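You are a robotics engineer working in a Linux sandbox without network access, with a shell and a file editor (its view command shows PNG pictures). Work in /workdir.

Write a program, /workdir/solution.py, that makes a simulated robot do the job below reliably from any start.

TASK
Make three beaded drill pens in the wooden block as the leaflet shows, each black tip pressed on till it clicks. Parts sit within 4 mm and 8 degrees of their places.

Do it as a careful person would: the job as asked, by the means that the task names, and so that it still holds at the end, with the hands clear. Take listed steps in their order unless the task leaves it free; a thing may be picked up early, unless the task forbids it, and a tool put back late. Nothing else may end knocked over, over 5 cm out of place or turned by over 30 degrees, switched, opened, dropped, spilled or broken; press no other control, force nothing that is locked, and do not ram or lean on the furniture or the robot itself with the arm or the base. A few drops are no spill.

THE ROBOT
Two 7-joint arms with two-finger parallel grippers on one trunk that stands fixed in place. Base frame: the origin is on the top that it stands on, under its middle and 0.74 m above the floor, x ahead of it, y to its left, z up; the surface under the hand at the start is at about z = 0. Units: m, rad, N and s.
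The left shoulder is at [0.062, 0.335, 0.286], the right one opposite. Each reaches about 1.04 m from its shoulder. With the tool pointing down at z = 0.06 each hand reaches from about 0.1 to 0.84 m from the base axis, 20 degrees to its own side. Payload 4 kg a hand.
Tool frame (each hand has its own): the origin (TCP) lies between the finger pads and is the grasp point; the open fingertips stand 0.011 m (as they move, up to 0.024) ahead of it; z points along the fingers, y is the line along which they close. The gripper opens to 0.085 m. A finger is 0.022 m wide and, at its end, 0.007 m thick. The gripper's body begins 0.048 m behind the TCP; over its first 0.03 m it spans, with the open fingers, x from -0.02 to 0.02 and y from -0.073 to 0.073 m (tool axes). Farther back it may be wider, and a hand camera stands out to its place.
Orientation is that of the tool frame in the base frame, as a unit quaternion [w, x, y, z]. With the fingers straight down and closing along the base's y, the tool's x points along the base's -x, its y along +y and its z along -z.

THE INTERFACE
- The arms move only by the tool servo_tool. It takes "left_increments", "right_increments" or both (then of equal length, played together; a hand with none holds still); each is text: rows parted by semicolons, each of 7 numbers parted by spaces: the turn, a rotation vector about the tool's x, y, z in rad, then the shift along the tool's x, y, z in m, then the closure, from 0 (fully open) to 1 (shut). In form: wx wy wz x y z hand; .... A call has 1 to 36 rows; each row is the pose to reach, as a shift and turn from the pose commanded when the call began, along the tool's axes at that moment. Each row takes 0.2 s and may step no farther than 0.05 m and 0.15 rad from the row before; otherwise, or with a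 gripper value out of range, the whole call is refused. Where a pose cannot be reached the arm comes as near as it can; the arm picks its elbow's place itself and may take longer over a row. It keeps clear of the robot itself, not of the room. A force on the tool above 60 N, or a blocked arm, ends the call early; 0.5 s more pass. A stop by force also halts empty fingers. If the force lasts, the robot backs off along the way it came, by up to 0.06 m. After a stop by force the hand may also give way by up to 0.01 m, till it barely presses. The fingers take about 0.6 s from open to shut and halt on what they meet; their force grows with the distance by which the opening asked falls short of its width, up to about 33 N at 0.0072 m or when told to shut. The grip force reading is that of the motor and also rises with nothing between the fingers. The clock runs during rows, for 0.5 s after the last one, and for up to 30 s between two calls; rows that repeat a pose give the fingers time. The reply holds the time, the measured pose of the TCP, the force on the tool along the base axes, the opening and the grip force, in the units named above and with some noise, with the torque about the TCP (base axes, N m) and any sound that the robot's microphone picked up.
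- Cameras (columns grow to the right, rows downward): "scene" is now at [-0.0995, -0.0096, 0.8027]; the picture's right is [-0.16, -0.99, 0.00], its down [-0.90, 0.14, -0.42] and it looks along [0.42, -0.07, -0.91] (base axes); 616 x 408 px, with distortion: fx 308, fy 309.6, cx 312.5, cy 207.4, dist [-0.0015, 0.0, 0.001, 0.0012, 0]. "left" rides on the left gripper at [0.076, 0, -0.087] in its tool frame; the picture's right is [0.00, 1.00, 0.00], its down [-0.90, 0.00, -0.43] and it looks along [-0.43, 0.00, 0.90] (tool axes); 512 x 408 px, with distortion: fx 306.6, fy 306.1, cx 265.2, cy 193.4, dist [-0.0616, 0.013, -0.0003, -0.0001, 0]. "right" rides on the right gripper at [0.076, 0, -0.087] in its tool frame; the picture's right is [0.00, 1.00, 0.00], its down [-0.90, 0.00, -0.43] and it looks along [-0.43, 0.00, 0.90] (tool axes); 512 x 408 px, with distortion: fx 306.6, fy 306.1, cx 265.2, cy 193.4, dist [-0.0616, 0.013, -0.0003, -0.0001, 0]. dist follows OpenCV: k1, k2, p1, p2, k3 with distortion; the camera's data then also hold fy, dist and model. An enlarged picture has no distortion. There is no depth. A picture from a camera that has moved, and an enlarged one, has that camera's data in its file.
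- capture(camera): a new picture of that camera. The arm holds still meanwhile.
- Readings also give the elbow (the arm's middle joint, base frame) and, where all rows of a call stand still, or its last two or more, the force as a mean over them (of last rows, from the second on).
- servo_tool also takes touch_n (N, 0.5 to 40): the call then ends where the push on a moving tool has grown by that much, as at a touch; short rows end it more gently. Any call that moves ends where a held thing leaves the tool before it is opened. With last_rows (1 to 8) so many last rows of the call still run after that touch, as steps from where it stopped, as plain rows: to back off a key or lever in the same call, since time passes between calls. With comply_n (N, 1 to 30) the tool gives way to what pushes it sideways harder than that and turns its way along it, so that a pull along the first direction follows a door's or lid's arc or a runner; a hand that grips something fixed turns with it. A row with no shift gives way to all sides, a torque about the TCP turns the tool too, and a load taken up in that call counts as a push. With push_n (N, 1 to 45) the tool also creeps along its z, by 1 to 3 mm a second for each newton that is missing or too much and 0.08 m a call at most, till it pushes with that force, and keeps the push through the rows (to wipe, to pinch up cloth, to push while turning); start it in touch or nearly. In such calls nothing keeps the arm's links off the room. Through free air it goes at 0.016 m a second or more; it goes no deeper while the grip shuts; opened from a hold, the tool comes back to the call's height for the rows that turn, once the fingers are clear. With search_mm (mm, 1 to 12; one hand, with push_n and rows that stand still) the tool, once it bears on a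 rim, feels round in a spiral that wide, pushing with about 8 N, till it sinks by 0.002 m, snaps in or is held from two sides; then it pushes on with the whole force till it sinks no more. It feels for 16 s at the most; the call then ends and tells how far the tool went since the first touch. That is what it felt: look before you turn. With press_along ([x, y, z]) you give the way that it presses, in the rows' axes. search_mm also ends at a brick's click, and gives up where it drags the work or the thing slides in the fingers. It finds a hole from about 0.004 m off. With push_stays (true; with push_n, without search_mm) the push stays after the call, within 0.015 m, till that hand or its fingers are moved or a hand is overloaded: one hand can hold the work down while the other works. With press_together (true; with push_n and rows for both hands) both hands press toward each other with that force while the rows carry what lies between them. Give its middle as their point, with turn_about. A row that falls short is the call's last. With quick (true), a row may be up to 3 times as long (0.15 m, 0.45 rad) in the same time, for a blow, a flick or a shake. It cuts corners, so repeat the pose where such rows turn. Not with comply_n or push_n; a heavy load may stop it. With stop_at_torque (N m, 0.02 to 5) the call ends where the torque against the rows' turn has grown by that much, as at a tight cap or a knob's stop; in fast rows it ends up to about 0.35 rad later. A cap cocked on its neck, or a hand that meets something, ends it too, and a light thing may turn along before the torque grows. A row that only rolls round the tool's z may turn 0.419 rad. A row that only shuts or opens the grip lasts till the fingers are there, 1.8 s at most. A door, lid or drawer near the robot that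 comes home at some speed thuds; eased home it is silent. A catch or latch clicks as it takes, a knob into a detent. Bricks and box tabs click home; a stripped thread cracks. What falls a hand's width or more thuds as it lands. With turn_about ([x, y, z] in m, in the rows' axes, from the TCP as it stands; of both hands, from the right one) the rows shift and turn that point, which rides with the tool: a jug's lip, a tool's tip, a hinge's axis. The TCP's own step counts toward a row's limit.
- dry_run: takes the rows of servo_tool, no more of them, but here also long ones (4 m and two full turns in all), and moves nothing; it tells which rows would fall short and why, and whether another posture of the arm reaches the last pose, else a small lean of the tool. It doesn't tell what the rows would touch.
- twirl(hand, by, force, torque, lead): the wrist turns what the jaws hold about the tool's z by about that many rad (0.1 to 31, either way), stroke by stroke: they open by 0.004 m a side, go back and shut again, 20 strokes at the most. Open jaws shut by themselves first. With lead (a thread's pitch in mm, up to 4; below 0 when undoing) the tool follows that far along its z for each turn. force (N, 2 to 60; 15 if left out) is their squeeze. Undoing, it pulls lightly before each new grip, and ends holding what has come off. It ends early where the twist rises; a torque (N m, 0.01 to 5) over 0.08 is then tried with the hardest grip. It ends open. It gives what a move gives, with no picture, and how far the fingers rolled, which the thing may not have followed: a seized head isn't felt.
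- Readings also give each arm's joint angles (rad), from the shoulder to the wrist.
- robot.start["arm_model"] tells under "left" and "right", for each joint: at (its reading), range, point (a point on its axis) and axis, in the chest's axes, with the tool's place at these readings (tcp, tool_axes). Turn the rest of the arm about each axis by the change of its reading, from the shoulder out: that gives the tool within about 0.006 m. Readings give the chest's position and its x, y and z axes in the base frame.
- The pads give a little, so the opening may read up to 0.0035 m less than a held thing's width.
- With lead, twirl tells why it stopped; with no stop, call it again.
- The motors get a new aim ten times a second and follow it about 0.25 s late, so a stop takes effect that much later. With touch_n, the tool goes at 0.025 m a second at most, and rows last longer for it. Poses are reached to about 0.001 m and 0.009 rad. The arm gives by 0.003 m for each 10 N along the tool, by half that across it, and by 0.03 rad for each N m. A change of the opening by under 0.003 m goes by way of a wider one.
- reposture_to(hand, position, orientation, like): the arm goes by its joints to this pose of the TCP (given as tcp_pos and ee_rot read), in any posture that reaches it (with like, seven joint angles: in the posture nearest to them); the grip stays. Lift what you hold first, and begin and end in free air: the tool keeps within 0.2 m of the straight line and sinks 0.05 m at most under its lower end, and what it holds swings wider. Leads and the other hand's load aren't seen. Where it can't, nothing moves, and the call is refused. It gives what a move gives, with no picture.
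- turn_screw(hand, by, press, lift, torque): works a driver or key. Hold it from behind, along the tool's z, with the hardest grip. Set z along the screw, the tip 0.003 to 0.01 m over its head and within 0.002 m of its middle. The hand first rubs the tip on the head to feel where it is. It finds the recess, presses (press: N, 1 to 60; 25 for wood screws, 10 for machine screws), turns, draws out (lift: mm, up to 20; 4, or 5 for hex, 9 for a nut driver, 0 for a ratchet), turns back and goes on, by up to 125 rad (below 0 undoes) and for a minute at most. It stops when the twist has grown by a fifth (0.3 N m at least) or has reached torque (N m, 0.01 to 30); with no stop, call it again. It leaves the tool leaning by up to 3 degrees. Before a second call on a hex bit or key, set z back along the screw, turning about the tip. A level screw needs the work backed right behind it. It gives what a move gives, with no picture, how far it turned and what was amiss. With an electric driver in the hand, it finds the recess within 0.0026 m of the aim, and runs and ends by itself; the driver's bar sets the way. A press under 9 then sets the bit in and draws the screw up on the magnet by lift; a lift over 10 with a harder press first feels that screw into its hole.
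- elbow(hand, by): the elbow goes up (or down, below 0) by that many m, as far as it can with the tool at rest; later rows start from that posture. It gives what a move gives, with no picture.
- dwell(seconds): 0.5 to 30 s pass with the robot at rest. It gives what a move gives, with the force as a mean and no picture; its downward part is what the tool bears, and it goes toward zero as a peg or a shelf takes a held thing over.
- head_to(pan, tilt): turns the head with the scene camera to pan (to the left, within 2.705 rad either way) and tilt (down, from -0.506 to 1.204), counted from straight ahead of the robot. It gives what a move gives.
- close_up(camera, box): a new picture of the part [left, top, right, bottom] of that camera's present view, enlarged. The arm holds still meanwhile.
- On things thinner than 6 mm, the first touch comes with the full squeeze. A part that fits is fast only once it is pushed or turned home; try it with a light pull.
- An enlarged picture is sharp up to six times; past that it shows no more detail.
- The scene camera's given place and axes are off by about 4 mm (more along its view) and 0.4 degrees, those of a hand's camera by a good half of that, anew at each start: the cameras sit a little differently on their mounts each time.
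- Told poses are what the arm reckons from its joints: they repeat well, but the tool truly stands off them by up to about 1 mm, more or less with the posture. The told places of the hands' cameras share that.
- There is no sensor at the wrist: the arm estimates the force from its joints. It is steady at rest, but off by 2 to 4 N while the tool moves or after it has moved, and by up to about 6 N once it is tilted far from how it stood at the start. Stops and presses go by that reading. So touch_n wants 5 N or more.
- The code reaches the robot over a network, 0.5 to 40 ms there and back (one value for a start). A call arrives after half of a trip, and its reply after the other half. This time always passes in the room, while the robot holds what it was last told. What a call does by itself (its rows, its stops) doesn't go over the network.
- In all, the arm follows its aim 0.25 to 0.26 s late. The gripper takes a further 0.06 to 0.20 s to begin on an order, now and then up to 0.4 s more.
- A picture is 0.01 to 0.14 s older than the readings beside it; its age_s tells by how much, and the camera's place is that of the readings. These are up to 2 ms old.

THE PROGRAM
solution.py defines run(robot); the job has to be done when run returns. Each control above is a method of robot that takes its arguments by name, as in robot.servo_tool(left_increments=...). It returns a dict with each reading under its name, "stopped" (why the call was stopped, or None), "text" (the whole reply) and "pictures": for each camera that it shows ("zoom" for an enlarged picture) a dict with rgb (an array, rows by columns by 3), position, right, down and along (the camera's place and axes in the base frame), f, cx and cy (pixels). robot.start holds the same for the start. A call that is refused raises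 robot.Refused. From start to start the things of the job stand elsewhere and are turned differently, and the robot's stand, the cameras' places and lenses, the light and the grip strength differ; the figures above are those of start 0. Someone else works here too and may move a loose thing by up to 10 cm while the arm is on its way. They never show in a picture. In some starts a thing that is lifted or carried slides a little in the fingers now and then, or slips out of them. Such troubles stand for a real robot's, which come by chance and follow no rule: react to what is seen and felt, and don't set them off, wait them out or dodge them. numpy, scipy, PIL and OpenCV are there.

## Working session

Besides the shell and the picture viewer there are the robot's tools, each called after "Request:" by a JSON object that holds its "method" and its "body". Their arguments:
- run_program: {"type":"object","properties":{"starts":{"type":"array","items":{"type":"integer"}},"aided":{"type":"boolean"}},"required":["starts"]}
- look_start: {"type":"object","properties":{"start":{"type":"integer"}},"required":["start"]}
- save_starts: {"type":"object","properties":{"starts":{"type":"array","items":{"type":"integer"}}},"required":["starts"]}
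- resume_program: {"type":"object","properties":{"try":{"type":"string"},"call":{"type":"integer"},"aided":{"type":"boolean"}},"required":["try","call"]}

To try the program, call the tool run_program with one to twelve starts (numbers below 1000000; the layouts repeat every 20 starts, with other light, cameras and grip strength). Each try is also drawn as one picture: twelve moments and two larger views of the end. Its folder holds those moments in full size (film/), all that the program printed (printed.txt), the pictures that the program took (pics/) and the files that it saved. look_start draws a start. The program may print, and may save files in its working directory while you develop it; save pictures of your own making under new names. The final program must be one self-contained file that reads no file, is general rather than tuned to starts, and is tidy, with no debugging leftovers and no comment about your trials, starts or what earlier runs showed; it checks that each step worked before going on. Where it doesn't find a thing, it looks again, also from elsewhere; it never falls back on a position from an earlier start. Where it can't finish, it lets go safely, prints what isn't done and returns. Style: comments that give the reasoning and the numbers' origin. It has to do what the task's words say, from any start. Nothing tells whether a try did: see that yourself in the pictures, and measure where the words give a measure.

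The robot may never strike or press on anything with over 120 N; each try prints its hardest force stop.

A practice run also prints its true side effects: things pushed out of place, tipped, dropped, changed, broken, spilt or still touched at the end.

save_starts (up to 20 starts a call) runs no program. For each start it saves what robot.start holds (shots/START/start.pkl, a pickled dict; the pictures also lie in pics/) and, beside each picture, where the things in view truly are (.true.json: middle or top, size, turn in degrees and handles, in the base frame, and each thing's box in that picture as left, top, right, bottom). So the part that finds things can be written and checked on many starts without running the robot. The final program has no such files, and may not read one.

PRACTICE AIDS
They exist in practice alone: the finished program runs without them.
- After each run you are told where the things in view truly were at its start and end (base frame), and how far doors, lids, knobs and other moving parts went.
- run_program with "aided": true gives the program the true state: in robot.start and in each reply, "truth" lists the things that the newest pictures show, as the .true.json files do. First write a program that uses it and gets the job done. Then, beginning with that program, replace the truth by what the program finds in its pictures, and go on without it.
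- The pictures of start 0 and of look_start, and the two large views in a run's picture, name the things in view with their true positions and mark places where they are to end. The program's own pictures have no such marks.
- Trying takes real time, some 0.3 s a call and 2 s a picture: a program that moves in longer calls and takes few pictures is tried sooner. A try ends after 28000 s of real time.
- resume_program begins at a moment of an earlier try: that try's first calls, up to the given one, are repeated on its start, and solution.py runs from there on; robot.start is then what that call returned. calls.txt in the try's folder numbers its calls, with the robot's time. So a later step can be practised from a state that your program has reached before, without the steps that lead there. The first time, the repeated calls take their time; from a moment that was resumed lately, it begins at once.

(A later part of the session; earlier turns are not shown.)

```bash
cd /workdir; cat dev/p6_plan.py
```

```text
# ------------------------------------------------------------------------------------------------
# Choosing a hand, a hold and a way to put the part down. Costs are in rough units of risk.
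# ------------------------------------------------------------------------------------------------

FINGER_GAP = 0.0045     # between each open pad and the part; camera and arm together err by about 1 mm
RELEASE_GAP = 0.0035    # the same when it is let go
TIGHT = 8.5             # a plan of this cost holds by a pad's corner and has hardly a millimetre of room
SLIDE = 0.032           # how far a part is drawn out of a corner
STANDOFF = 0.045        # from this far back the camera sees the part well ahead of the fingertips


@dataclass
class Goal:
    """Poses to choose from for a held part: its seat on a pen, or spots to set it down for a better hold."""
    shape: Shape
    spots: np.ndarray
    pen: int = None
    fall: float = 0         # it is let go so much higher than usual

    def __post_init__(self):
        # Each spot stands for all the turns, and for both ends, that are as good.
        step = self.shape.period if self.shape.period and self.pen is not None else np.radians(15)
        turns = pose(rotation=turn(Z, np.arange(0, 2 * np.pi - 1e-6, step)))
        if self.shape.reversible:
            turns = np.concatenate([turns, turns @ pose(rotation=turn(X, np.pi))])
        self.spots = (np.reshape(self.spots, (-1, 1, 4, 4)) @ turns).reshape(-1, 4, 4)

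    @property
    def rise(self):
        """How far above the spot the part is brought first: high enough to see what it goes onto."""
        if self.pen is None:
            return 0.03
        top = BLOCK_TOP if self.shape is BARREL else ROD_TOP
        return top + 0.010 + self.shape.radius - self.shape.foot - self.spots[0, 2, 3]

    @property
    def mouth(self):
        """Where the close fit begins: the hole in the block, the top of the barrel's body, or the rod's."""
        height = BLOCK_TOP if self.shape is BARREL else BODY_TOP if self.shape is GRIP else ROD_TOP
        return np.append(self.spots[0, :2, 3], height)

    @property
    def entry(self):
        """How far above its seat the part is then. A barrel's nib and cone go in first."""
        return self.mouth[2] - self.shape.foot - self.spots[0, 2, 3] - 0.0143 * (self.shape is BARREL)

    def tools(self, hold, slack=0):
        """The tool poses that put a part there that is held in this way. At a pen the hand's camera has to
        see the part from the side, and a tip has to be pressed along the fingers."""
        tools, give = self.spots @ np.linalg.inv(hold), 50 * slack
        tilts = tilt_of(tools) - give
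        if self.pen is None:
            return tools[(tilts < np.radians(58)) & (np.abs(tools[:, 2, 1]) < 0.4 + give)]
        sight = tools[:, 2, :3] @ unit(0.02 * Z - CAMERA_AT)
        seen = (sight > -0.945 - give / 3) & (sight < 0.1 + give) | (self.shape is BARREL)
        return tools[seen & (tilts < np.radians(20 if self.shape is TIP else 92))]


@dataclass
class Plan:
    hand: str
    pick: np.ndarray        # the tool's pose when the fingers shut
    width: float            # of what they shut on
    opening: float          # before that
    goal: Goal
    cost: float


def tilt_of(tools):
    return np.arccos(np.clip(-tools[..., 2, 2], -1, 1))


def standoff(tools, by=STANDOFF):
    return shifted(tools, -by * tools[..., :3, 2])


def within_pad(across, back):
    """How far inside a pad's rounded outline a point lies that is so far behind the fingertips."""
    beyond = np.stack([np.abs(across) - 0.0066, 0.0044 - back], -1)
    return 0.0044 - np.linalg.norm(np.maximum(beyond, 0), axis=-1) - np.minimum(beyond.max(-1), 0)


def holds(part, stretch):
    """Tool poses that take the part by its sides, and their costs. The spin is that of the closing line
    about the part's axis, the slant that of the fingers against the axis. Holds are of one kind if the
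    part then sits alike in the hand; the slant is a kind's first number."""
    shape, (width, low, high) = part.shape, stretch
    spins, slants = np.radians(grid((0, 360, 7.5 if shape.period else 10), (-180, 180, 15 if part.upright else 5)))
    rotations = part.frame[:3, :3] @ tool_rotation(spins, slants)
    rolls = np.arcsin(np.abs(rotations[:, 2, 1]).clip(max=1))
    phases = np.abs(wrap(spins + np.pi / 2 - shape.period / 2, shape.period)) / shape.period if shape.period else 0 * spins
    costs = 2 * rolls + 2 * tilt_of(rotations)
    if shape.kind == "bead":        # it would turn in the fingers till they have two flats
        costs += 3 * phases
    keep = (tilt_of(rotations) < np.radians(56)) & (rolls < np.radians(23))
    rotations, slants, phases, costs = rotations[keep], slants[keep], phases[keep], costs[keep]

    # Where the middle of the part's stretch lies on the pads, and how much of the stretch they then touch.
    across, back = (values[:, None] for values in grid((-0.008, 0.009, 0.002), (-0.004, 0.011, 0.0015)))
    length = high - low
    along = np.linspace(-0.5, 0.5, 15)[:, None, None] * length
    axis = part.axis @ rotations
    inside = within_pad(across + along * axis[:, 0], back - along * axis[:, 2])
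    touched = np.clip(inside / 0.002, 0, 1).mean(0) * length / min(length, 0.012)
    costs = costs + 3 * np.maximum(1 - touched, 0) + 400 * np.maximum(0.006 - inside.max(0), 0) + 60 * np.abs(across)
    place, way = np.nonzero((touched > 0.5) & (inside.max(0) > 0.0025))
    on_pad = np.column_stack([across, 0 * across, fingertips(width) - back])[place]
    middle = part.position + (low + high) / 2 * part.axis
    tools = pose(middle - np.einsum("nij,nj->ni", rotations[way], on_pad), rotations[way])
    return tools, costs[place, way], np.column_stack([slants[way], phases[way].round(2), place])


def pose_costs(hand, stages, solids, slack=0):
    """The cost of each of many ways to work, given as stages of tool poses and the hand's spheres there;
    infinite where one is out of reach or touches something. Also the joints at the first stage."""
    solved = [inverse(hand, tools) for tools, _ in stages]
    spare = np.min([spare for _, spare in solved], axis=0)
    room = np.where(spare > -30 * slack, 0.004, -1.0)
    for (tools, spheres), (joints, _) in zip(stages, solved):
        alive = room > -slack
        room[alive] = np.minimum(room[alive], room_at(hand, tools[alive], joints[alive], spheres, solids, 0.004).min(0))
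    costs = 2.5 * (1 - room / 0.004) ** 2 + 4 * np.maximum(0.2 - spare, 0)
    return np.where(room > -slack, costs, np.inf), solved[0][0]


def pick_costs(hand, part, tools, width, solids, finger_gap):
    shut, opened = hand_spheres(width), hand_spheres(width + 2 * finger_gap)
    line_of_sight = np.linspace([0, 0, STANDOFF + 0.02], CAMERA_AT, 24)[2:-8]
    looking = np.vstack([opened, np.column_stack([line_of_sight, np.zeros((len(line_of_sight), 2))])])
    thicker = [solid for solid in part.shape.solids(part.frame) if solid.half[0] > width / 2 + 0.002]
    return pose_costs(hand, [
        (tools, shut), (tools, opened), (standoff(tools, 0.012), opened), (standoff(tools, 0.026), opened),
        (standoff(tools), looking), (shifted(tools, 0.04 * Z), opened)], solids + thicker)


def placings(hand, goal, hold, width, solids, slack=0):
    """The tool poses for putting down a part that is held in this way, with their costs and joints."""
    tools, shut, opened = goal.tools(hold, slack), hand_spheres(width), hand_spheres(width + 2 * RELEASE_GAP)
    costs, joints = pose_costs(
        hand, [(standoff(shifted(tools, goal.fall * Z), back), opened) for back in (0, 0.02, STANDOFF)] +
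        [(shifted(tools, up * Z), shut) for up in np.linspace(goal.fall, goal.rise, 4)], solids, slack)
    return tools, costs + 1.5 * tilt_of(tools), joints


def within_reach(hand, tools, bounds, solids):
    """The holds that are worth a closer test, the cheapest first. Those of one rotation lie within 12 mm
    of each other, so one of them tells whether the arm and the bulk of the hand have room."""
    order = np.argsort(bounds)[:np.isfinite(bounds).sum()]
    _, first, alike = np.unique(tools[order, :3, :3].reshape(-1, 9) @ np.sqrt(np.arange(2, 11)),
                                return_index=True, return_inverse=True)
    spheres, samples = hand_spheres(0.02), tools[order[first]]
    joints, spare = inverse(hand, samples)
    room = room_at(hand, samples, joints, spheres[spheres[:, 3] > 0.02], solids, 0).min(0)
    return order[((spare > -0.05) & (room > -0.012))[alike]]


def best_plan(arms, part, stretch, goal, hands=HANDS, finger_gap=FINGER_GAP, inertia=0.25):
    """The cheapest hold that also lets the part be brought to its goal, or None. Holds are tried in the
    order of the least that they can cost, so the search can stop soon after the first that works."""
    (tools, own_costs, kinds), width = holds(part, stretch), stretch[0]
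    in_hand, bounds = np.linalg.inv(tools) @ part.frame, own_costs.copy()
    for slant, first in zip(*np.unique(kinds[:, 0], return_index=True)):
        bounds[kinds[:, 0] == slant] += 1.5 * tilt_of(goal.tools(in_hand[first])).min(initial=np.inf)
    if goal.pen is not None and part.shape is not BARREL:       # the rod must stay clear of the palm
        rod = in_hand[:, :3, 3] - np.sign(in_hand[:, 2:3, 2]) * in_hand[:, :3, 2] * (ROD_TOP - goal.spots[0, 2, 3])
        bounds[(rod[:, 2] < -0.044) & (np.abs(rod[:, 0]) < 0.025)] = np.inf
    solids = {hand: arms.obstacles(hand, part, resting=True) for hand in hands}
    queues = {hand: within_reach(hand, tools, bounds, solids[hand]) for hand in hands}
    best, onward, failures = Plan(None, None, width, width + 2 * finger_gap, goal, 100), {}, Counter()
    while True:
        options = []
        for hand, queue in queues.items():
            hopeless = [slant for (whose, slant), count in failures.items() if whose == hand and count > 12]
            batch, queues[hand] = np.split(
                queue[(bounds[queue] < best.cost - 1) & ~np.isin(kinds[queue, 0], hopeless)], [400])
            costs, joints = pick_costs(hand, part, tools[batch], width, solids[hand], finger_gap)
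            costs += inertia * np.abs(joints - inverse(hand, arms.tool(hand))[0]).max(-1) + 0.4 * arms.rests(hand)
            options += zip(costs + bounds[batch], costs + own_costs[batch], [hand] * len(batch), batch, joints)
        if not options:
            return best if best.hand else None
        for bound, cost, hand, i, joints in sorted(options, key=lambda option: option[0]):
            if bound > best.cost - 0.3:
                break
            if failures[hand, kinds[i, 0]] > 12:
                continue
            kind = (hand, *kinds[i])
            if kind not in onward:
                onward[kind] = placings(hand, goal, in_hand[i], width, solids[hand])
                failures[hand, kinds[i, 0]] += not np.isfinite(onward[kind][1]).any()
            places, costs, joints_there = onward[kind]
            costs = cost + costs + 0.25 * np.abs(joints_there - joints).max(-1)
            if costs.min(initial=np.inf) < best.cost - 0.2:
                laden = np.vstack([hand_spheres(width), part.shape.spheres(in_hand[i])])
                if (route(hand, arms.tool(hand), standoff(tools[i]), hand_spheres(best.opening), solids[hand]) and
                        route(hand, shifted(tools[i], 0.04 * Z), shifted(places[costs.argmin()], goal.rise * Z),
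                              laden, solids[hand])):
                    best = replace(best, hand=hand, pick=tools[i], cost=costs.min())
                else:
                    failures[hand, kinds[i, 0]] += 3


def first_plan(arms, part, goals, **options):
    """The plan for the first of the goals that has one, and by the first stretch that has one."""
    plans = (best_plan(arms, part, stretch, goal, **options) for goal in goals for stretch in part.shape.stretches)
    return next(filter(None, plans), None)


def free_places(bench, part):
    """A few places on the board to set a part down: roomy ones, and of those the ones near the block."""
    x, y = grid((-0.07, 0.135, 0.02), (-0.36, 0.37, 0.02))
    points = apply(bench.frame, np.column_stack([x, y, 0 * x + BOARD_TOP]))
    in_the_way = [solid for solid in bench.solids(part) + TRUNK if solid.frame[2, 3] > BOARD_TOP]
    room = np.min([solid.distance(points + 0.006 * Z) for solid in in_the_way], axis=0)
    merit, places = np.minimum(room, 0.06) - 0.05 * np.hypot(x - 0.06, y), []
    for i in np.argsort(-merit):
        if room[i] > 0.025 and all(np.linalg.norm(points[i] - place) > 0.1 for place in places):
            places.append(points[i])
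    return places[:3]


def standing_spots(bench, part):
    return [pose(place - part.shape.foot * Z) for place in free_places(bench, part)] if part.shape is not BARREL else []


def lying_spots(bench, part):
    if part.shape is BARREL:
        return [way for way in bench.frame @ RACK
                if all(gap(way, known.frame)[0] > 0.045 for known in bench.loose if known is not part)]
    return [pose(place + part.shape.width / 2 * Z, turn(Z, bearing) @ frame_along(X, Z))
            for place in free_places(bench, part)[:2]
            for bearing in np.arange(0, np.pi if part.shape.reversible else 6.2, np.pi / 4)]


def onward_goals(bench, part, pen):
    """Where a part may go next if it can be tipped up on the way: onto its pen, or else to stand. A short
    part that is tipped up has a corner of the pads below it, so it has to slip down the last few mm."""
    shape, spots = part.shape, standing_spots(bench, part)
    tipped = not part.upright and shape.length < 0.03
    goals = [Goal(shape, bench.seat(pen, shape), pen, 0.004 * (tipped and shape is not TIP))]
    return goals + [Goal(shape, spots, fall=0.0065 * tipped)] if spots and not part.upright else goals


def plan_for(arms, part, pen, **options):
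    """The plan that gets the part onto the pen, by way of another resting place if that is safer; or None."""
    bench = arms.bench
    direct = first_plan(arms, part, onward_goals(bench, part, pen), **options)
    if direct and direct.cost < TIGHT:
        return direct
    frame, rated = part.frame, []
    for part.frame in (standing_spots if part.upright else lying_spots)(bench, part):
        plan = first_plan(arms, part, onward_goals(bench, part, pen))
        rated += [(plan.cost, part.frame)] if plan and plan.cost < (direct.cost - 2 if direct else np.inf) else []
    part.frame = frame
    spots = [spot for cost, spot in rated if cost < min(cost for cost, _ in rated) + 1]
    detour = first_plan(arms, part, [Goal(part.shape, spots)], **options) if spots else None
    return min(filter(None, (direct, detour)), key=lambda plan: plan.cost, default=None)


def slide_for(arms, part):
    """A way to get a part out of a corner where no finger fits beside it: the open fingers come down
    astride it, as low as its surroundings let them, and move along their closing line. One pushes, and
    the other keeps it from rolling off. Gives hand, tool pose, opening and shift; or None."""
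    bench, points = arms.bench, apply(part.frame, part.shape.corners)
    floor, top = points[:, 2].min(), points[:, 2].max()
    beside = [solid for solid in bench.solids(part) + TRUNK if solid.frame[2, 3] + solid.extent[2] > floor + 0.004]
    options = []
    for bearing in np.arange(0, 6.2, np.pi / 12):
        axes = turn(Z, bearing)
        track = part.position * [1, 1, 0] + (floor + 0.005) * Z + np.outer(np.linspace(0, SLIDE, 7), axes[:, 1])
        room = np.min([solid.distance(track) for solid in beside], axis=0)
        low, high = (points @ axes).min(0), (points @ axes).max(0)
        opening = high[1] - low[1] + 2 * FINGER_GAP
        on_pin, frees = room[0] < 0.004, room.min() >= room[0] and room[-1] > min(room[0] + 0.0075, 0.05)
        falls = floor > BOARD_TOP / 2 and not bench.over(BOARD, track[-1], -0.012)
        if on_pin or falls or not frees or opening > FULL_OPENING:
            continue
        sides, tilts, heights = grid((0, 4, np.pi), (-0.75, 0.8, 0.25), (floor + 0.002, top - 0.0025, 0.001))
        rotations = tool_rotation(bearing + sides, tilts)
        # The lowest corner of the pads goes to that height, over the part's middle.
        corners = np.column_stack([0.0066 * np.sign(-rotations[:, 2, 0]).round(), 0 * tilts,
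                                   0 * tilts + fingertips(opening) - 0.0044])
        middle = axes @ (low + high) / 2 * [1, 1, 0] + np.outer(heights + 0.0044, Z)
        tools = pose(middle - np.einsum("nij,nj->ni", rotations, corners), rotations)
        stages = [(standoff(shifted(tools, share * SLIDE * axes[:, 1]), back), hand_spheres(opening))
                  for share in (0, 0.5, 1) for back in (0, STANDOFF)]
        for hand in HANDS:
            costs = (pose_costs(hand, stages, arms.obstacles(hand, part, resting=True))[0] + 2 * np.abs(tilts)
                     + 600 * (heights - floor) - 400 * min(room[-1], 0.06))
            options.append((costs.min(), hand, tools[costs.argmin()], opening, SLIDE * axes[:, 1]))
    cost, *way = min(options, key=lambda option: option[0], default=[np.inf])
    return way if cost < np.inf else None


def viewpoints(arms, point, distance, hands=HANDS, across=np.zeros(3)):
    """Hands and tool poses, the handiest first, that have the camera look at the point from this far;
    if a direction is given, then across it rather than along it."""
    rotations = tool_rotation(*grid((0, 6.2, np.pi / 12), (-0.45, 0.7, 0.225)))
    rotations = rotations[rotations[:, 2] @ CAMERA_LOOKS < -0.6]
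    tools = pose(point - rotations @ (CAMERA_AT + distance * CAMERA_LOOKS), rotations)
    options = []
    for hand in hands:
        solids = arms.obstacles(hand, resting=True)
        costs, joints = pose_costs(hand, [(tools, hand_spheres(0.03) + [0, 0, 0, 0, 0.008])], solids)
        costs += 2 * tilt_of(tools) + 0.4 * np.abs(joints - inverse(hand, arms.tool(hand))[0]).max(-1)
        costs += 5 * np.abs(rotations @ CAMERA_LOOKS @ across)
        free = np.flatnonzero(np.isfinite(costs))
        if len(free):
            beside = [solid for solid in solids if solid.distance(point) > 0.005]
            free = free[~hidden(apply(tools[free], [CAMERA_AT])[:, 0], point, beside)]
        options += [(costs[i] + 0.5 * arms.rests(hand), hand, tools[i]) for i in free]
    return [option[1:] for option in sorted(options, key=lambda option: option[0])]
```

```bash
cd /workdir; cat dev/p7_find.py
```

```text
# ------------------------------------------------------------------------------------------------
# Finding things in pictures
# ------------------------------------------------------------------------------------------------

# How each colour shows: its red, green and blue as shares of the strongest of the three, and the tone
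# of that one against the floor's. These are medians over pictures from all three cameras.
LOOKS = {"silver": (1, 0.90, 0.78, -0.21), "lilac": (1, 0.78, 0.89, -0.40), "red": (1, 0.32, 0.30, -0.11),
         "green": (0.50, 1, 0.47, -0.32), "purple": (0.87, 0.50, 1, -0.40), "orange": (1, 0.53, 0.21, 0.04),
         "teal": (0.41, 1, 0.93, -0.24), "pink": (1, 0.54, 0.66, 0.06), "yellow": (1, 0.81, 0.19, 0.06),
         "blue": (0.40, 0.57, 1, -0.26), "white": (1, 0.96, 0.88, 0.12), "black": (1, 0.90, 0.80, -1.10)}
COARSE = (0.003, 0.0015, 0.0007)                 # blurs for pictures with a pixel or two to the mm
FINE = (0.003, 0.0015, 0.0007, 0.0004, 0.0002)   # and for enlarged ones with eight or so
MEASURED = 1.0                                   # the score given to a part after a close look
STANDING, LEANING = np.pi / 2, 0.6               # slopes of a part's axis


def best_matches(view, frames, points, bright):
    """The few frames under which the picture is most nearly bright and dark at the points as told."""
    seen = view.tones_at(apply(frames, points)).mean(-1)
    agreement = unit(seen - seen.mean(-1, keepdims=True)) @ (bright - bright.mean())
    return frames[np.argsort(-agreement)[:8]]


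def find_block(view, model):
    """The dark block on its pale board, anywhere within the arms' reach."""
    x, y = grid((-0.09, 0.15, 0.012), (-0.13, 0.135, 0.012))
    beyond = np.maximum(np.abs(x + 0.012) - 0.040, np.abs(y) - 0.105)
    points = np.column_stack([x, y, np.where(beyond > 0, BOARD_TOP, BLOCK_TOP)])
    keep = (beyond < -0.004) | (beyond > np.where(x > 0, 0.025, 0.008))     # the block hides what is behind it
    x, y, yaw = grid((0.15, 0.52, 0.012), (-0.3, 0.3, 0.012), (-0.32, 0.33, 0.08))
    frames = best_matches(view, pose(np.column_stack([x, y, 0 * x]), turn(Z, yaw)), points[keep], beyond[keep] > 0)
    return best_fit([Fit(model, frame, [0.008, 0.008, 0, 0, 0, 0.04]) for frame in frames],
                    [view], (0.012, 0.006, 0.003))


def find_leaflet(view, bench_frame):
    """The white sheet with its dark panel, behind the board."""
    y, z = grid((-0.24, 0.25, 0.02), (-0.025, 0.11, 0.014))
    within = [(y < left) & (y > right) & (z > bottom) & (z < top) for left, right, bottom, top in (SHEET, PANEL)]
    points, shades = np.column_stack([0 * y, y, z]), np.select(within[::-1], [0, 1], 0.7)
    x, y, yaw = grid((0.16, 0.36, 0.012), (-0.3, 0.3, 0.012), (-0.32, 0.33, 0.08))
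    frames = bench_frame @ pose(np.column_stack([x, y, 0 * x]), turn(Z, yaw) @ turn(Y, LEAFLET_LEAN))
    return best_fit([Fit(LEAFLET_MODEL, frame, [0.008, 0.008, 0, 0, 0.01, 0.04])
                     for frame in best_matches(view, frames, points, shades)], [view], (0.012, 0.006, 0.003))


def floors(bench, view, point):
    """The places on the line of sight through the point where a small part could rest, each with the
    height of its floor. Near an edge there are two."""
    places, covered = [], False
    for corners in (BLOCK, BOARD, TABLE):
        place = view.level_with(point, corners[1][2] + 0.008)
        if bench.over(corners, place, 0.004) and not covered:
            places.append((place, corners[1][2]))
        covered = covered or bench.over(corners, place, -0.004)
    return places


class RestingFit(Fit):
    """One picture hardly tells how far off a part is; that it touches its floor does. So every pose is
    moved along the line of sight till it does."""

    def __init__(self, shape, eye, floor, *arguments):
        super().__init__(shape.model, *arguments)
        self.corners, self.eye, self.floor = shape.corners, eye, floor

    def pose_at(self, offset):
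        frame = super().pose_at(offset)
        sight = frame[:3, 3] - self.eye
        return shifted(frame, sight * (self.floor - apply(frame, self.corners)[:, 2].min()) / sight[2])


def slopes_of(shape):
    """How steeply a resting part's axis may rise, the commonest way first. A lying barrel sags from its
    collar toward its rod; any part may lean on an edge, a tip with either end."""
    if shape is BARREL:
        return -0.06, 0.15, -0.25
    return (STANDING, 0, LEANING, -LEANING) if shape is TIP else (STANDING, 0, LEANING)


def resting_fits(shape, view, point, floor, slope):
    """Guesses for a part that rests on this floor where the point shows, its axis at about this slope."""
    centre, support = view.level_with(point, floor + shape.width / 2), (shape, view.position, floor)
    if slope == STANDING:
        return [RestingFit(*support, pose(centre, turn(Z, yaw)), [0.003, 0.003, 0, 0, 0, 0.2 * bool(shape.period)])
                for yaw in np.arange(0, shape.period or 0.1, 0.4)]
    # A bead lies on a flat, and a tip with its blade any way up. What shows of a barrel is its body.
    rolls, rolling = ((0, 0.8, 1.6, 2.4), 0.3) if shape is TIP else ((shape.period / 2,), 0.1 * (slope > 0))
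    step, ahead, lengthwise = (0.26, 0.018, 0.012) if shape is BARREL else (0.52, 0, 0.16 * shape.length)
    spread = [0.002, 0.003, lengthwise, step / 2, 0.03 + 0.35 * abs(slope), rolling]
    fits = []
    for bearing in np.arange(0, np.pi if shape.reversible and not slope else 6.2, step):
        axes = turn(Z, bearing) @ turn(Y, -slope) @ frame_along(X, Z)
        fits += [RestingFit(*support, pose(centre + ahead * axes[:, 2], axes @ turn(Z, roll)), spread, axes)
                 for roll in rolls]
    return fits


def misfit(colour, tones, floor_tones):
    """How far these tones are from the colour's, in units of their usual scatter. Gloss makes a strong
    colour paler or deeper and lends black the hue of its floor; only greys differ by brightness."""
    middle, look = np.median(tones, axis=0), np.array(LOOKS[colour])
    error = np.append(np.exp(middle - middle.max()), middle.max() - floor_tones.max()) - look
    paler = np.append(1 - look[:3], 0)
    error -= 0.55 * paler * (error @ paler) / max(paler @ paler, 0.25)
    scatter = np.array([0.075, 0.06, 0.085, 0.2 if colour in ("silver", "white", "black") else 0.5])
    return np.linalg.norm(error / scatter) / (1.6 if colour == "black" else 1)


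def colour_misfit(view, part):
    """The same for what the picture shows within the part's outline."""
    corners = max(part.shape.pieces, key=len) * 0.85
    outline = cv2.convexHull(np.rint(view.project(apply(part.frame, corners))).astype(np.int32))
    within = cv2.fillConvexPoly(np.zeros(view.size[::-1], np.uint8), outline, 1) > 0
    around = part.position + 0.02 * turn(view.frame[:3, 2], np.arange(0, 6.2, 0.2)) @ view.frame[:3, 0]
    floor_tones = np.median(view.tones_at(around[None])[0], axis=0)
    return misfit(part.colour, view.tones[within], floor_tones) if within.any() else np.inf


def table_scale(view):
    return view.scale(view.level_with(view.position + view.ray(view.size / 2), 0))


def blobs(view):
    """Spots of about a bead's size that are more colourful, brighter or darker than what is round them:
    how marked each is, a point on the line of sight to it, the tones in its middle and those round it."""
    scale = table_scale(view)
    floor = np.log(cv2.medianBlur(view.rgb, int(0.025 * scale) * 2 + 1).astype(np.float32) + 12)
    change = cv2.GaussianBlur(view.tones, (0, 0), 1) - floor
    grey = change.mean(-1)
    near, reach = int(0.003 * scale) + 1, np.ones((int(0.008 * scale) * 2 + 1,) * 2, np.uint8)
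    for contrast in (3 * np.linalg.norm(change - grey[..., None], axis=-1), 2 * grey, -0.7 * grey):
        smooth = cv2.GaussianBlur(contrast.clip(0, 2), (0, 0), 0.0055 * scale)
        # The lesser of the two curvatures: a spot falls off every way, an edge or a seam only one way.
        xx, yy, xy = (cv2.Sobel(smooth, -1, *order, scale=(0.0055 * scale) ** 2 / 4)
                      for order in ((2, 0), (0, 2), (1, 1)))
        marked = cv2.GaussianBlur(-(xx + yy) - np.hypot(xx - yy, 2 * xy), (0, 0), 1)
        for row, column in np.argwhere((marked == cv2.dilate(marked, reach)) & (marked > 0.04)):
            if view.inside(np.array([column, row]), 0.014 * scale):
                tones = view.tones[row - near:row + near + 1, column - near:column + near + 1].reshape(-1, 3)
                yield marked[row, column], view, view.position + view.ray([column, row]), tones, floor[row, column]


def judged(views, bench, colour, fits, blurs, cover=(), draws=150):
    """The best of the guesses, as a part. Its score is that of its edges, less for a wrong colour and
    for being sunk in the board or the block."""
    fit = best_fit(fits, views, blurs, cover, draws)
    part = Part(colour, fit.frame)
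    points = apply(part.frame, part.shape.corners)
    sunk = max(np.minimum(bench.local(corners, points) - corners[0] + Z, corners[1] - bench.local(corners, points))
               .min(-1).max() for corners in (BOARD, BLOCK))
    part.score = fit.score - 0.02 * colour_misfit(views[-1], part) ** 2 - 0.15 * (sunk > 0.003)
    return part


def identify(view, bench, colour, point, blurs, enough, cover=(), draws=150):
    """How a part of this colour would best explain what shows at the point. Rarer ways to rest are
    tried only while the commoner ones score less than enough."""
    best = Part(colour, pose(point), -np.inf)
    for slope in slopes_of(SHAPE_OF[colour]):
        for _, floor in floors(bench, view, point) if best.score < enough else ():
            fits = resting_fits(SHAPE_OF[colour], view, point, floor, slope)
            part = judged([view], bench, colour, fits, blurs, cover, draws)
            part.score -= 0.03 * (0.1 < abs(slope) < STANDING)
            best = max(best, part, key=lambda part: part.score)
        if best.score < 0.05 and slope != STANDING:
            break
    return best


def covers(part, view, point, border):
    sight = view.position + np.outer(np.linalg.norm(part.position - view.position) + np.arange(-0.03, 0.03, 0.003),
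                                     unit(point - view.position))
    return min(solid.distance(sight).min() for solid in part.shape.solids(part.frame)) <= border


def sightings(views, bench, blockers):
    """The loose parts that these pictures seem to show."""
    wanted, found = [colour for colour in LOOKS if bench.missing(colour)], []
    for slot in (bench.frame @ RACK).reshape(-1, 2, 4, 4) if "silver" in wanted else ():
        middle = slot[:, :3, 3].mean(0)
        view = min(views, key=lambda view: np.abs(view.project(middle) / view.size - 0.5).max())
        if view.inside(view.project(middle), 0.03 * view.scale(middle)):
            fits = [Fit(BARREL.model, way, [0.003, 0.001, 0.0005, 0, 0, 0.01]) for way in slot]
            part = judged([view], bench, "silver", fits, COARSE)
            found += [part] * bool(part.score > 0.3)
    if len(found) >= bench.missing("silver") > 0:
        wanted.remove("silver")
    markings = apply(bench.block, np.vstack([HOLES, DOTS]))
    for marked, view, point, tones, floor_tones in sorted((blob for view in views for blob in blobs(view)),
                                                          key=lambda blob: -blob[0]):
        places = floors(bench, view, point)
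        if (not places or any(part.score > 0.33 and covers(part, view, point, 0.004) for part in found)
                or np.linalg.norm(markings - view.level_with(point, BLOCK_TOP), axis=-1).min() < 0.008
                or hidden(view.position, places[0][0], blockers)):
            continue
        rivals = [identify(view, bench, colour, point, COARSE, 0.38) for colour in wanted
                  if misfit(colour, tones, floor_tones) < 2.8]
        if rivals:
            found.append(max(rivals, key=lambda part: part.score))
            found[-1].score -= max(0.15 - marked, 0)
    return found


def in_plain_view(views, points, blockers):
    return np.any([view.inside(view.project(points), 0.02 * table_scale(view)) & (view.depth(points) > 0)
                   for view in views], axis=0) & ~hidden(views[0].position, points, blockers)


def notice(views, bench, blockers):
    """Bring the list of loose parts up to date with pictures from one place. Sure sightings are all
    kept, doubtful ones only while too few parts of their colour are known."""
    found = sightings(views, bench, blockers)
    for part in found:
        part.score -= 0.12 * sum(decoy.colour == part.colour and gap(decoy.frame, part.frame)[0] < 0.015
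                                 for decoy in bench.decoys)
    found += [part for part in bench.loose
              if part.score >= MEASURED or not in_plain_view(views, part.position, blockers)]
    bench.loose = []
    for part in sorted(found, key=lambda part: -part.score):
        lacking = sum(known.colour == part.colour for known in bench.loose) < bench.missing(part.colour)
        if (part.score > (0.27 if lacking else 0.42)
                and all(gap(part.frame, known.frame)[0] > 0.013 for known in bench.loose)):
            bench.loose.append(part)
```

```bash
cd /workdir; sed -n 1,300p dev/p8_job.py
```

```text
# ------------------------------------------------------------------------------------------------
# Looking
# ------------------------------------------------------------------------------------------------

# A true fit scores 0.45 to 0.8, one that has the thing wrongly turned less, one to the bare bench under 0.2.
SURE, PRESENT = 0.42, 0.3
# The stretch of table, in the bench's frame, over which parts are looked for.
SEARCH_X, SEARCH_Y = (-0.30, 0.24), (-0.53, 0.46)


class Eyes:
    """The three cameras, and the corrections from their told places to their true ones."""

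    def __init__(self, arms):
        self.arms = arms
        self.lenses = {camera: View(picture) for camera, picture in arms.reply["pictures"].items()}
        self.mounts = {hand: np.linalg.inv(arms.tool(hand)) @ self.lenses[hand].told for hand in HANDS}
        self.corrections = {camera: np.eye(4) for camera in self.lenses}

    def lens(self, camera):
        """The camera as it stands now, to aim with; its picture is an old one."""
        lens = self.lenses[camera]
        told = self.arms.tool(camera) @ self.mounts[camera] if camera in HANDS else lens.told
        lens.frame = told @ self.corrections[camera]
        return lens

    def wide(self, camera):
        picture = self.arms.call("capture", camera=camera)["pictures"][camera]
        self.lenses[camera] = View(picture)
        return View(picture, self.corrections[camera])

    def enlarged(self, camera, middle, share):
        size = self.lenses[camera].size
        half = np.clip(share, 1 / 6, 1) * size / 2
        middle = np.clip(middle, half, size - half)
        corners = np.rint([middle - half, middle + half]).astype(int).ravel().tolist()
        return View(self.arms.call("close_up", camera=camera, box=corners)["pictures"]["zoom"],
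                    self.corrections[camera])

    def close(self, camera, points, border):
        """An enlarged picture of these points with a border (m) round them."""
        lens = self.lens(camera)
        pixels, margin = lens.project(points), border * lens.scale(np.mean(points, axis=0))
        low, high = np.maximum(pixels.min(0) - margin, 0), np.minimum(pixels.max(0) + margin, lens.size)
        return self.enlarged(camera, (low + high) / 2, np.max((high - low) / lens.size))

    def tiles(self, points):
        """The head's view of all between these points, in overlapping pieces of two pixels to the mm."""
        lens, share = self.lens("scene"), 1 / 4.5
        pixels, size = lens.project(points), share * lens.size
        low, high = np.maximum(pixels.min(0), 0), np.minimum(pixels.max(0), lens.size)
        columns, rows = (np.linspace(a + step / 2, b - step / 2, int((b - a - step) / (step - 12)) + 2)
                         for a, b, step in zip(low, high, size))
        return [self.enlarged("scene", np.array([column, row]), share) for row in rows for column in columns]

    def hands(self):
        """The hands that are at work, as things that hide others."""
        return [(finger_model(self.arms.opening(hand)), self.arms.tool(hand))
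                for hand in HANDS if not self.arms.rests(hand)]


class Scout:
    """Finds out where things are, and keeps the bench's record of them true."""

    def __init__(self, arms):
        self.arms, self.eyes = arms, Eyes(arms)

    @property
    def bench(self):
        return self.arms.bench

    def get_bearings(self):
        """Find block and leaflet with the head, and then the block again with a hand, which knows its own
        camera's place to a fraction of a millimetre. The difference is the error of the head's camera."""
        view = self.eyes.lens("scene")
        for pan in (0, 0.4, -0.4, None):
            block = find_block(view, BENCH_MODEL)
            leaflet = find_leaflet(view, block.frame)
            if block.score > SURE and leaflet.score > PRESENT:
                break
            if pan is None:
                raise Hopeless("the block and the leaflet aren't to be seen")
            self.arms.call("head_to", pan=pan, tilt=1.1)
            view = self.eyes.wide("scene")
        self.arms.bench = Bench(block.frame, block.frame, leaflet.frame)
        self.arms.rest_poses = {hand: shifted(REST[hand], block.frame[1, 3] * Y) for hand in HANDS}
        self.arms.rest_both()
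        for hand in HANDS:
            self.calibrate(hand)
        self.bench.frame = self.bench.block = self.measure_bench()
        self.bench.leaflet = self.bench.frame @ np.linalg.inv(block.frame) @ leaflet.frame
        self.survey(calibrate=True)

    def calibrate(self, hand):
        """If something behind the pads blurs their outline, turn the hand and look again."""
        pads = [(0.005, side * 0.0455, fingertips(FULL_OPENING) - 0.012) for side in (1, -1)]
        for bearing in (0.5, -0.5, 1.0, 0):
            tool = self.arms.tool(hand)
            correction, score = camera_correction(
                [self.eyes.close(hand, apply(tool, [pad]), 0.024) for pad in pads], tool)
            if score > SURE:
                self.eyes.corrections[hand] = correction
                return
            self.arms.travel(hand, pose(tool[:3, 3], tool_rotation(bearing)))
        raise Trouble(f"the {hand} camera doesn't see its own fingers")

    def look_at(self, point, distance, **wishes):
        """Aim a hand's camera at the point; tell which hand it is, or None if none can."""
        for hand, tool in viewpoints(self.arms, point, distance, **wishes)[:24:2]:
            if route(hand, self.arms.tool(hand), tool, hand_spheres(0.03), self.arms.obstacles(hand, resting=True)):
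                self.arms.bring(hand, tool, 0.03)
                return hand
        return None

    def watcher(self):
        """The hand whose camera is to see the held part go to its place, or None. A barrel reaches out of its
        own hand's view or behind the fingers, so the other hand comes and looks at it from the side."""
        arms, holder = self.arms, self.arms.holder
        if arms.load.shape is not BARREL:
            return holder
        frame = arms.load_frame()
        swing = np.cross(arms.tool(holder)[:3, 1], frame[:3, 2])
        return self.look_at(apply(frame, [-0.05 * Z])[0], 0.21, hands=[other(holder)], across=swing)

    def measure_bench(self):
        sight = np.zeros(3)
        for _ in range(3):
            hand = self.look_at(self.bench.point(-0.012, 0, BLOCK_TOP), 0.22, across=sight)
            if hand is None:
                break
            view = self.eyes.wide(hand)
            fits = [Fit(BENCH_MODEL, shifted(self.bench.frame, [x, y, 0]), [0.005, 0.005, 0.0003, 0, 0, 0.015])
                    for x in (-0.01, 0, 0.01) for y in (-0.01, 0, 0.01)]
            fit = best_fit(fits, [view], (0.008, 0.004, 0.002, 0.001, 0.0005), self.eyes.hands(), 500)
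            if fit.score > SURE:
                return fit.frame
            sight = view.frame[:3, 2]
        raise Trouble("the hands' cameras don't find the block")

    def blockers(self, camera):
        """What may stand between this camera and a loose part."""
        fixed = replace(self.bench, loose=[]).solids() + TRUNK
        for hand in HANDS:
            fixed += ([box(self.arms.tool(hand), [-0.018, -0.075, -0.05], [0.018, 0.075, 0.024])] if hand == camera
                      else arm_solids(hand, self.arms.joints(hand)))
        return fixed

    def survey(self, calibrate=False):
        """Look the table over with the head. The first time, block and board show where its camera truly
        sits; later on, it shows whether they have been shifted."""
        bench = self.bench
        self.arms.rest_both()
        wide = self.eyes.wide("scene")
        views = self.eyes.tiles(apply(bench.frame, [(x, y, 0) for x in SEARCH_X for y in SEARCH_Y]))

        def refit(model, frame, spread):
            showing = [view for view in views if view.inside(view.project(apply(frame, model.points))).sum() > 40]
            return best_fit([Fit(model, frame, spread)], showing or [wide], (0.008, 0.004, 0.002, 0.001),
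                            [(part.shape.model, part.frame) for part in sum(bench.pens, [])], 500)

        if calibrate:
            fit = refit(BENCH_MODEL, bench.frame, [0.006, 0.006, 0.005, 0.007, 0.007, 0.007])
            true = bench.frame @ np.linalg.inv(fit.frame) @ wide.frame if fit.score > SURE else wide.frame
            self.eyes.corrections["scene"] = np.linalg.inv(wide.told) @ true
            for view in views:
                view.frame = true
        else:
            sliding = [0.006, 0.006, 0, 0, 0, 0.02]
            board, block = refit(BOARD_MODEL, bench.frame, sliding), refit(BLOCK_MODEL, bench.block, sliding)
            if block.score < SURE:
                block = refit(BLOCK_MODEL, find_block(wide, BLOCK_MODEL).frame, sliding)
            if block.score < SURE:
                raise Hopeless("the block no longer stands on the board")
            bench.move_block(block.frame)
            bench.frame = board.frame if board.score > SURE else bench.frame
        notice(views, bench, self.blockers("scene"))
        return views

    def find(self, colour):
        """The loose parts of this colour. If none is known, the head looks; then a hand goes over the
        table, first where the head can't see."""
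        def known():
            return [part for part in self.bench.loose if part.colour == colour]

        if not known():
            views = self.survey()
            x, y = grid((*SEARCH_X, 0.03), (*SEARCH_Y, 0.03))
            spots = apply(self.bench.frame, np.column_stack([x, y, 0 * x + 0.016]))
            spots = spots[np.min([solid.distance(spots) for solid in self.blockers("scene")], axis=0) > 0.006]
            urgency = 1.0 + 9 * ~in_plain_view(views, spots, self.blockers("scene"))
            while not known() and urgency.any():
                apart = np.linalg.norm(spots[:, None] - spots, axis=-1)
                chosen = np.argmax((apart < 0.09) @ urgency * (urgency > 0))
                hand = self.look_at(spots[chosen], 0.24)
                if hand:
                    view = self.eyes.wide(hand)
                    notice([view], self.bench, self.blockers(hand))
                    urgency[in_plain_view([view], spots, self.blockers(hand)) & (apart[chosen] < 0.18)] = 0
                urgency[apart[chosen] < 0.035] = 0
        if not known():
            raise Hopeless(f"no {colour} part is to be found")
        return known()

    def inspect(self, hand, part):
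        """Measure a loose part closely. If it isn't there, see what else is near, and tell False."""
        bench = self.bench
        view = self.eyes.close(hand, apply(part.frame, part.shape.corners), 0.014)
        cover = bench.cover(part.position, [part]) + self.eyes.hands()
        rivals = []
        if part.shape is BARREL:
            rivals += [judged([view], bench, part.colour, [Fit(BARREL.model, way, [0.003, 0.002, 0.0005, 0, 0, 0.01])],
                              FINE, cover, 400) for way in bench.frame @ RACK if gap(way, part.frame)[0] < 0.04]
        if all(rival.score < PRESENT for rival in rivals):
            rivals.append(identify(view, bench, part.colour, part.position, FINE, 0.62, cover, 250))
        best = max(rivals, key=lambda rival: rival.score)
        if best.score > PRESENT:
            alike = [Part(colour, best.frame) for colour in LOOKS
                     if SHAPE_OF[colour] is part.shape and bench.missing(colour)]
            truest, wanted = min(alike, key=lambda rival: colour_misfit(view, rival)), part.colour
            part.colour, part.frame, part.score = truest.colour, best.frame, MEASURED
            return part.colour == wanted
        bench.loose.remove(part)
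        bench.decoys.append(part)
        notice([self.eyes.wide(hand)], bench, self.blockers(hand))
        return False

    def measure_hold(self, camera):
        """Note how the part truly sits in the fingers; tell whether it showed. The pads centre it and keep
        it square to their faces, but it can slide and swing between them."""
        arms, shape = self.arms, self.arms.load.shape
        tool, guess = arms.tool(arms.holder), arms.load_frame()
        axes = frame_along(guess[:3, 2], np.cross(tool[:3, 1], guess[:3, 2]))
        view = self.eyes.close(camera, apply(guess, shape.corners), 0.009 + 0.1 * shape.length)
        cover = self.eyes.hands()
        if shape is BARREL:     # seen by the other arm, whose errors aren't the holder's
            spread, swings = [0.002, 0.001, 0.002, 0.004, 0.02, 0], (-0.5, 0.55, 0.1)
        else:
            spread, swings = [0.0012, 0.0004, 0.0012, 0.02, 0.04, 0.05 * bool(shape.period)], (-0.3, 0.4, 0.3)
        fit = best_fit([Fit(shape.model, guess, spread, axes)], [view], FINE[shape is not BARREL:], cover, 600)
        if fit.score < SURE + 0.08 * (shape is not BARREL):
            pads = apply(tool, [[0, 0, fingertips(0.01) - 0.006]])[0]
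            slid = [pose(pads + axes @ [x, 0, z], turn(axes[:, 1], swing)) @ shifted(guess, -pads)
                    for x, z, swing in zip(*grid((-0.005, 0.006, 0.005), (-0.008, 0.009, 0.004), swings))]
            far = best_fit([Fit(shape.model, frame, np.multiply(spread, [2, 1, 2, 2, 3, 2]), axes) for frame in slid],
                           [view], FINE, cover)
            fit = far if far.score > fit.score + 0.07 else fit
        if fit.score > PRESENT:
            arms.hold = np.linalg.inv(tool) @ fit.frame
        return fit.score > PRESENT

    def measure_pen(self, camera, pen):
        """The move from where the pen, or its hole, is thought to be to where this camera sees it; None if
        it isn't there. Held part and pen are seen from one place, so the camera's errors cancel."""
        bench, arms, parts = self.bench, self.arms, self.bench.pens[pen]
        cover = self.eyes.hands() + [(arms.load.shape.model, arms.load_frame())]
        if parts:       # a barrel has a degree of play in its hole
            frame = parts[0].frame
            model = Model([apply(np.linalg.inv(frame) @ part.frame, piece)
                           for part in parts for piece in part.shape.pieces])
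            view = self.eyes.close(camera, apply(frame, np.outer([COLLAR_AT, -BARREL.foot], Z)), 0.012)
            fit = best_fit([Fit(model, frame, [0.0018, 0.0018, 0.0004, 0.005, 0.005, 0])], [view], FINE,
                           cover + bench.cover(frame[:3, 3], parts), 600)
        else:
            frame, view = bench.block, self.eyes.wide(camera)
            fit = best_fit([Fit(BLOCK_MODEL, frame, [0.002, 0.002, 0.0004, 0, 0, 0.005])], [view], FINE[:4],
                           cover + [(part.shape.model, part.frame) for part in sum(bench.pens, [])], 600)
        return fit.frame @ np.linalg.inv(frame) if fit.score > PRESENT else None

    def look_on_pen(self, camera, shape, seat):
        """How far above its seat a part sits and how far it is turned from it; None if it isn't on the pen."""
        cover = self.bench.cover(seat[:3, 3]) + self.eyes.hands()
        spread = [0.0006, 0.0006, 0.0015, 0.01, 0.01, 0.12 * bool(shape.period)]
        view = self.eyes.close(camera, apply(seat, shape.corners), 0.012)
        fit = best_fit([Fit(shape.model, seat, spread)], [view], FINE[1:], cover, 600)
        if fit.score < SURE + 0.08 * (shape is not BARREL):
            rise = 0.02 if shape is BARREL else ROD_TOP - shape.foot - seat[2, 3]
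            view = self.eyes.close(camera, np.vstack(apply(shifted(seat, np.outer([0, rise], Z)), shape.corners)), 0.008)
            fit = best_fit([Fit(shape.model, pose(seat[:3, 3] + up * Z, turn(Z, yaw) @ seat[:3, :3]), spread)
                            for up, yaw in zip(*grid((0, rise, 0.003), (0, shape.period or 0.1, 0.26)))],
                           [view], FINE, cover)
        turned = fit.frame[:3, :3] @ seat[:3, :3].T
        yaw = wrap(np.arctan2(turned[1, 0], turned[0, 0]), shape.period) if shape.period else 0
        return (fit.frame[2, 3] - seat[2, 3], yaw) if fit.score > PRESENT else None


# ------------------------------------------------------------------------------------------------
# The job
# ------------------------------------------------------------------------------------------------

TOUCH = 8           # N; the force reading wanders by up to 4 N while the tool moves
SQUEEZE = 0.008     # asking for this much less than a part's width gives the full grip
LET_FALL = 0.001    # a part is let go this far above its place, so that it is never pushed against it
PRESS_LIMIT = 26    # N
TRIES = 7


class Job:
    def __init__(self, robot):
```

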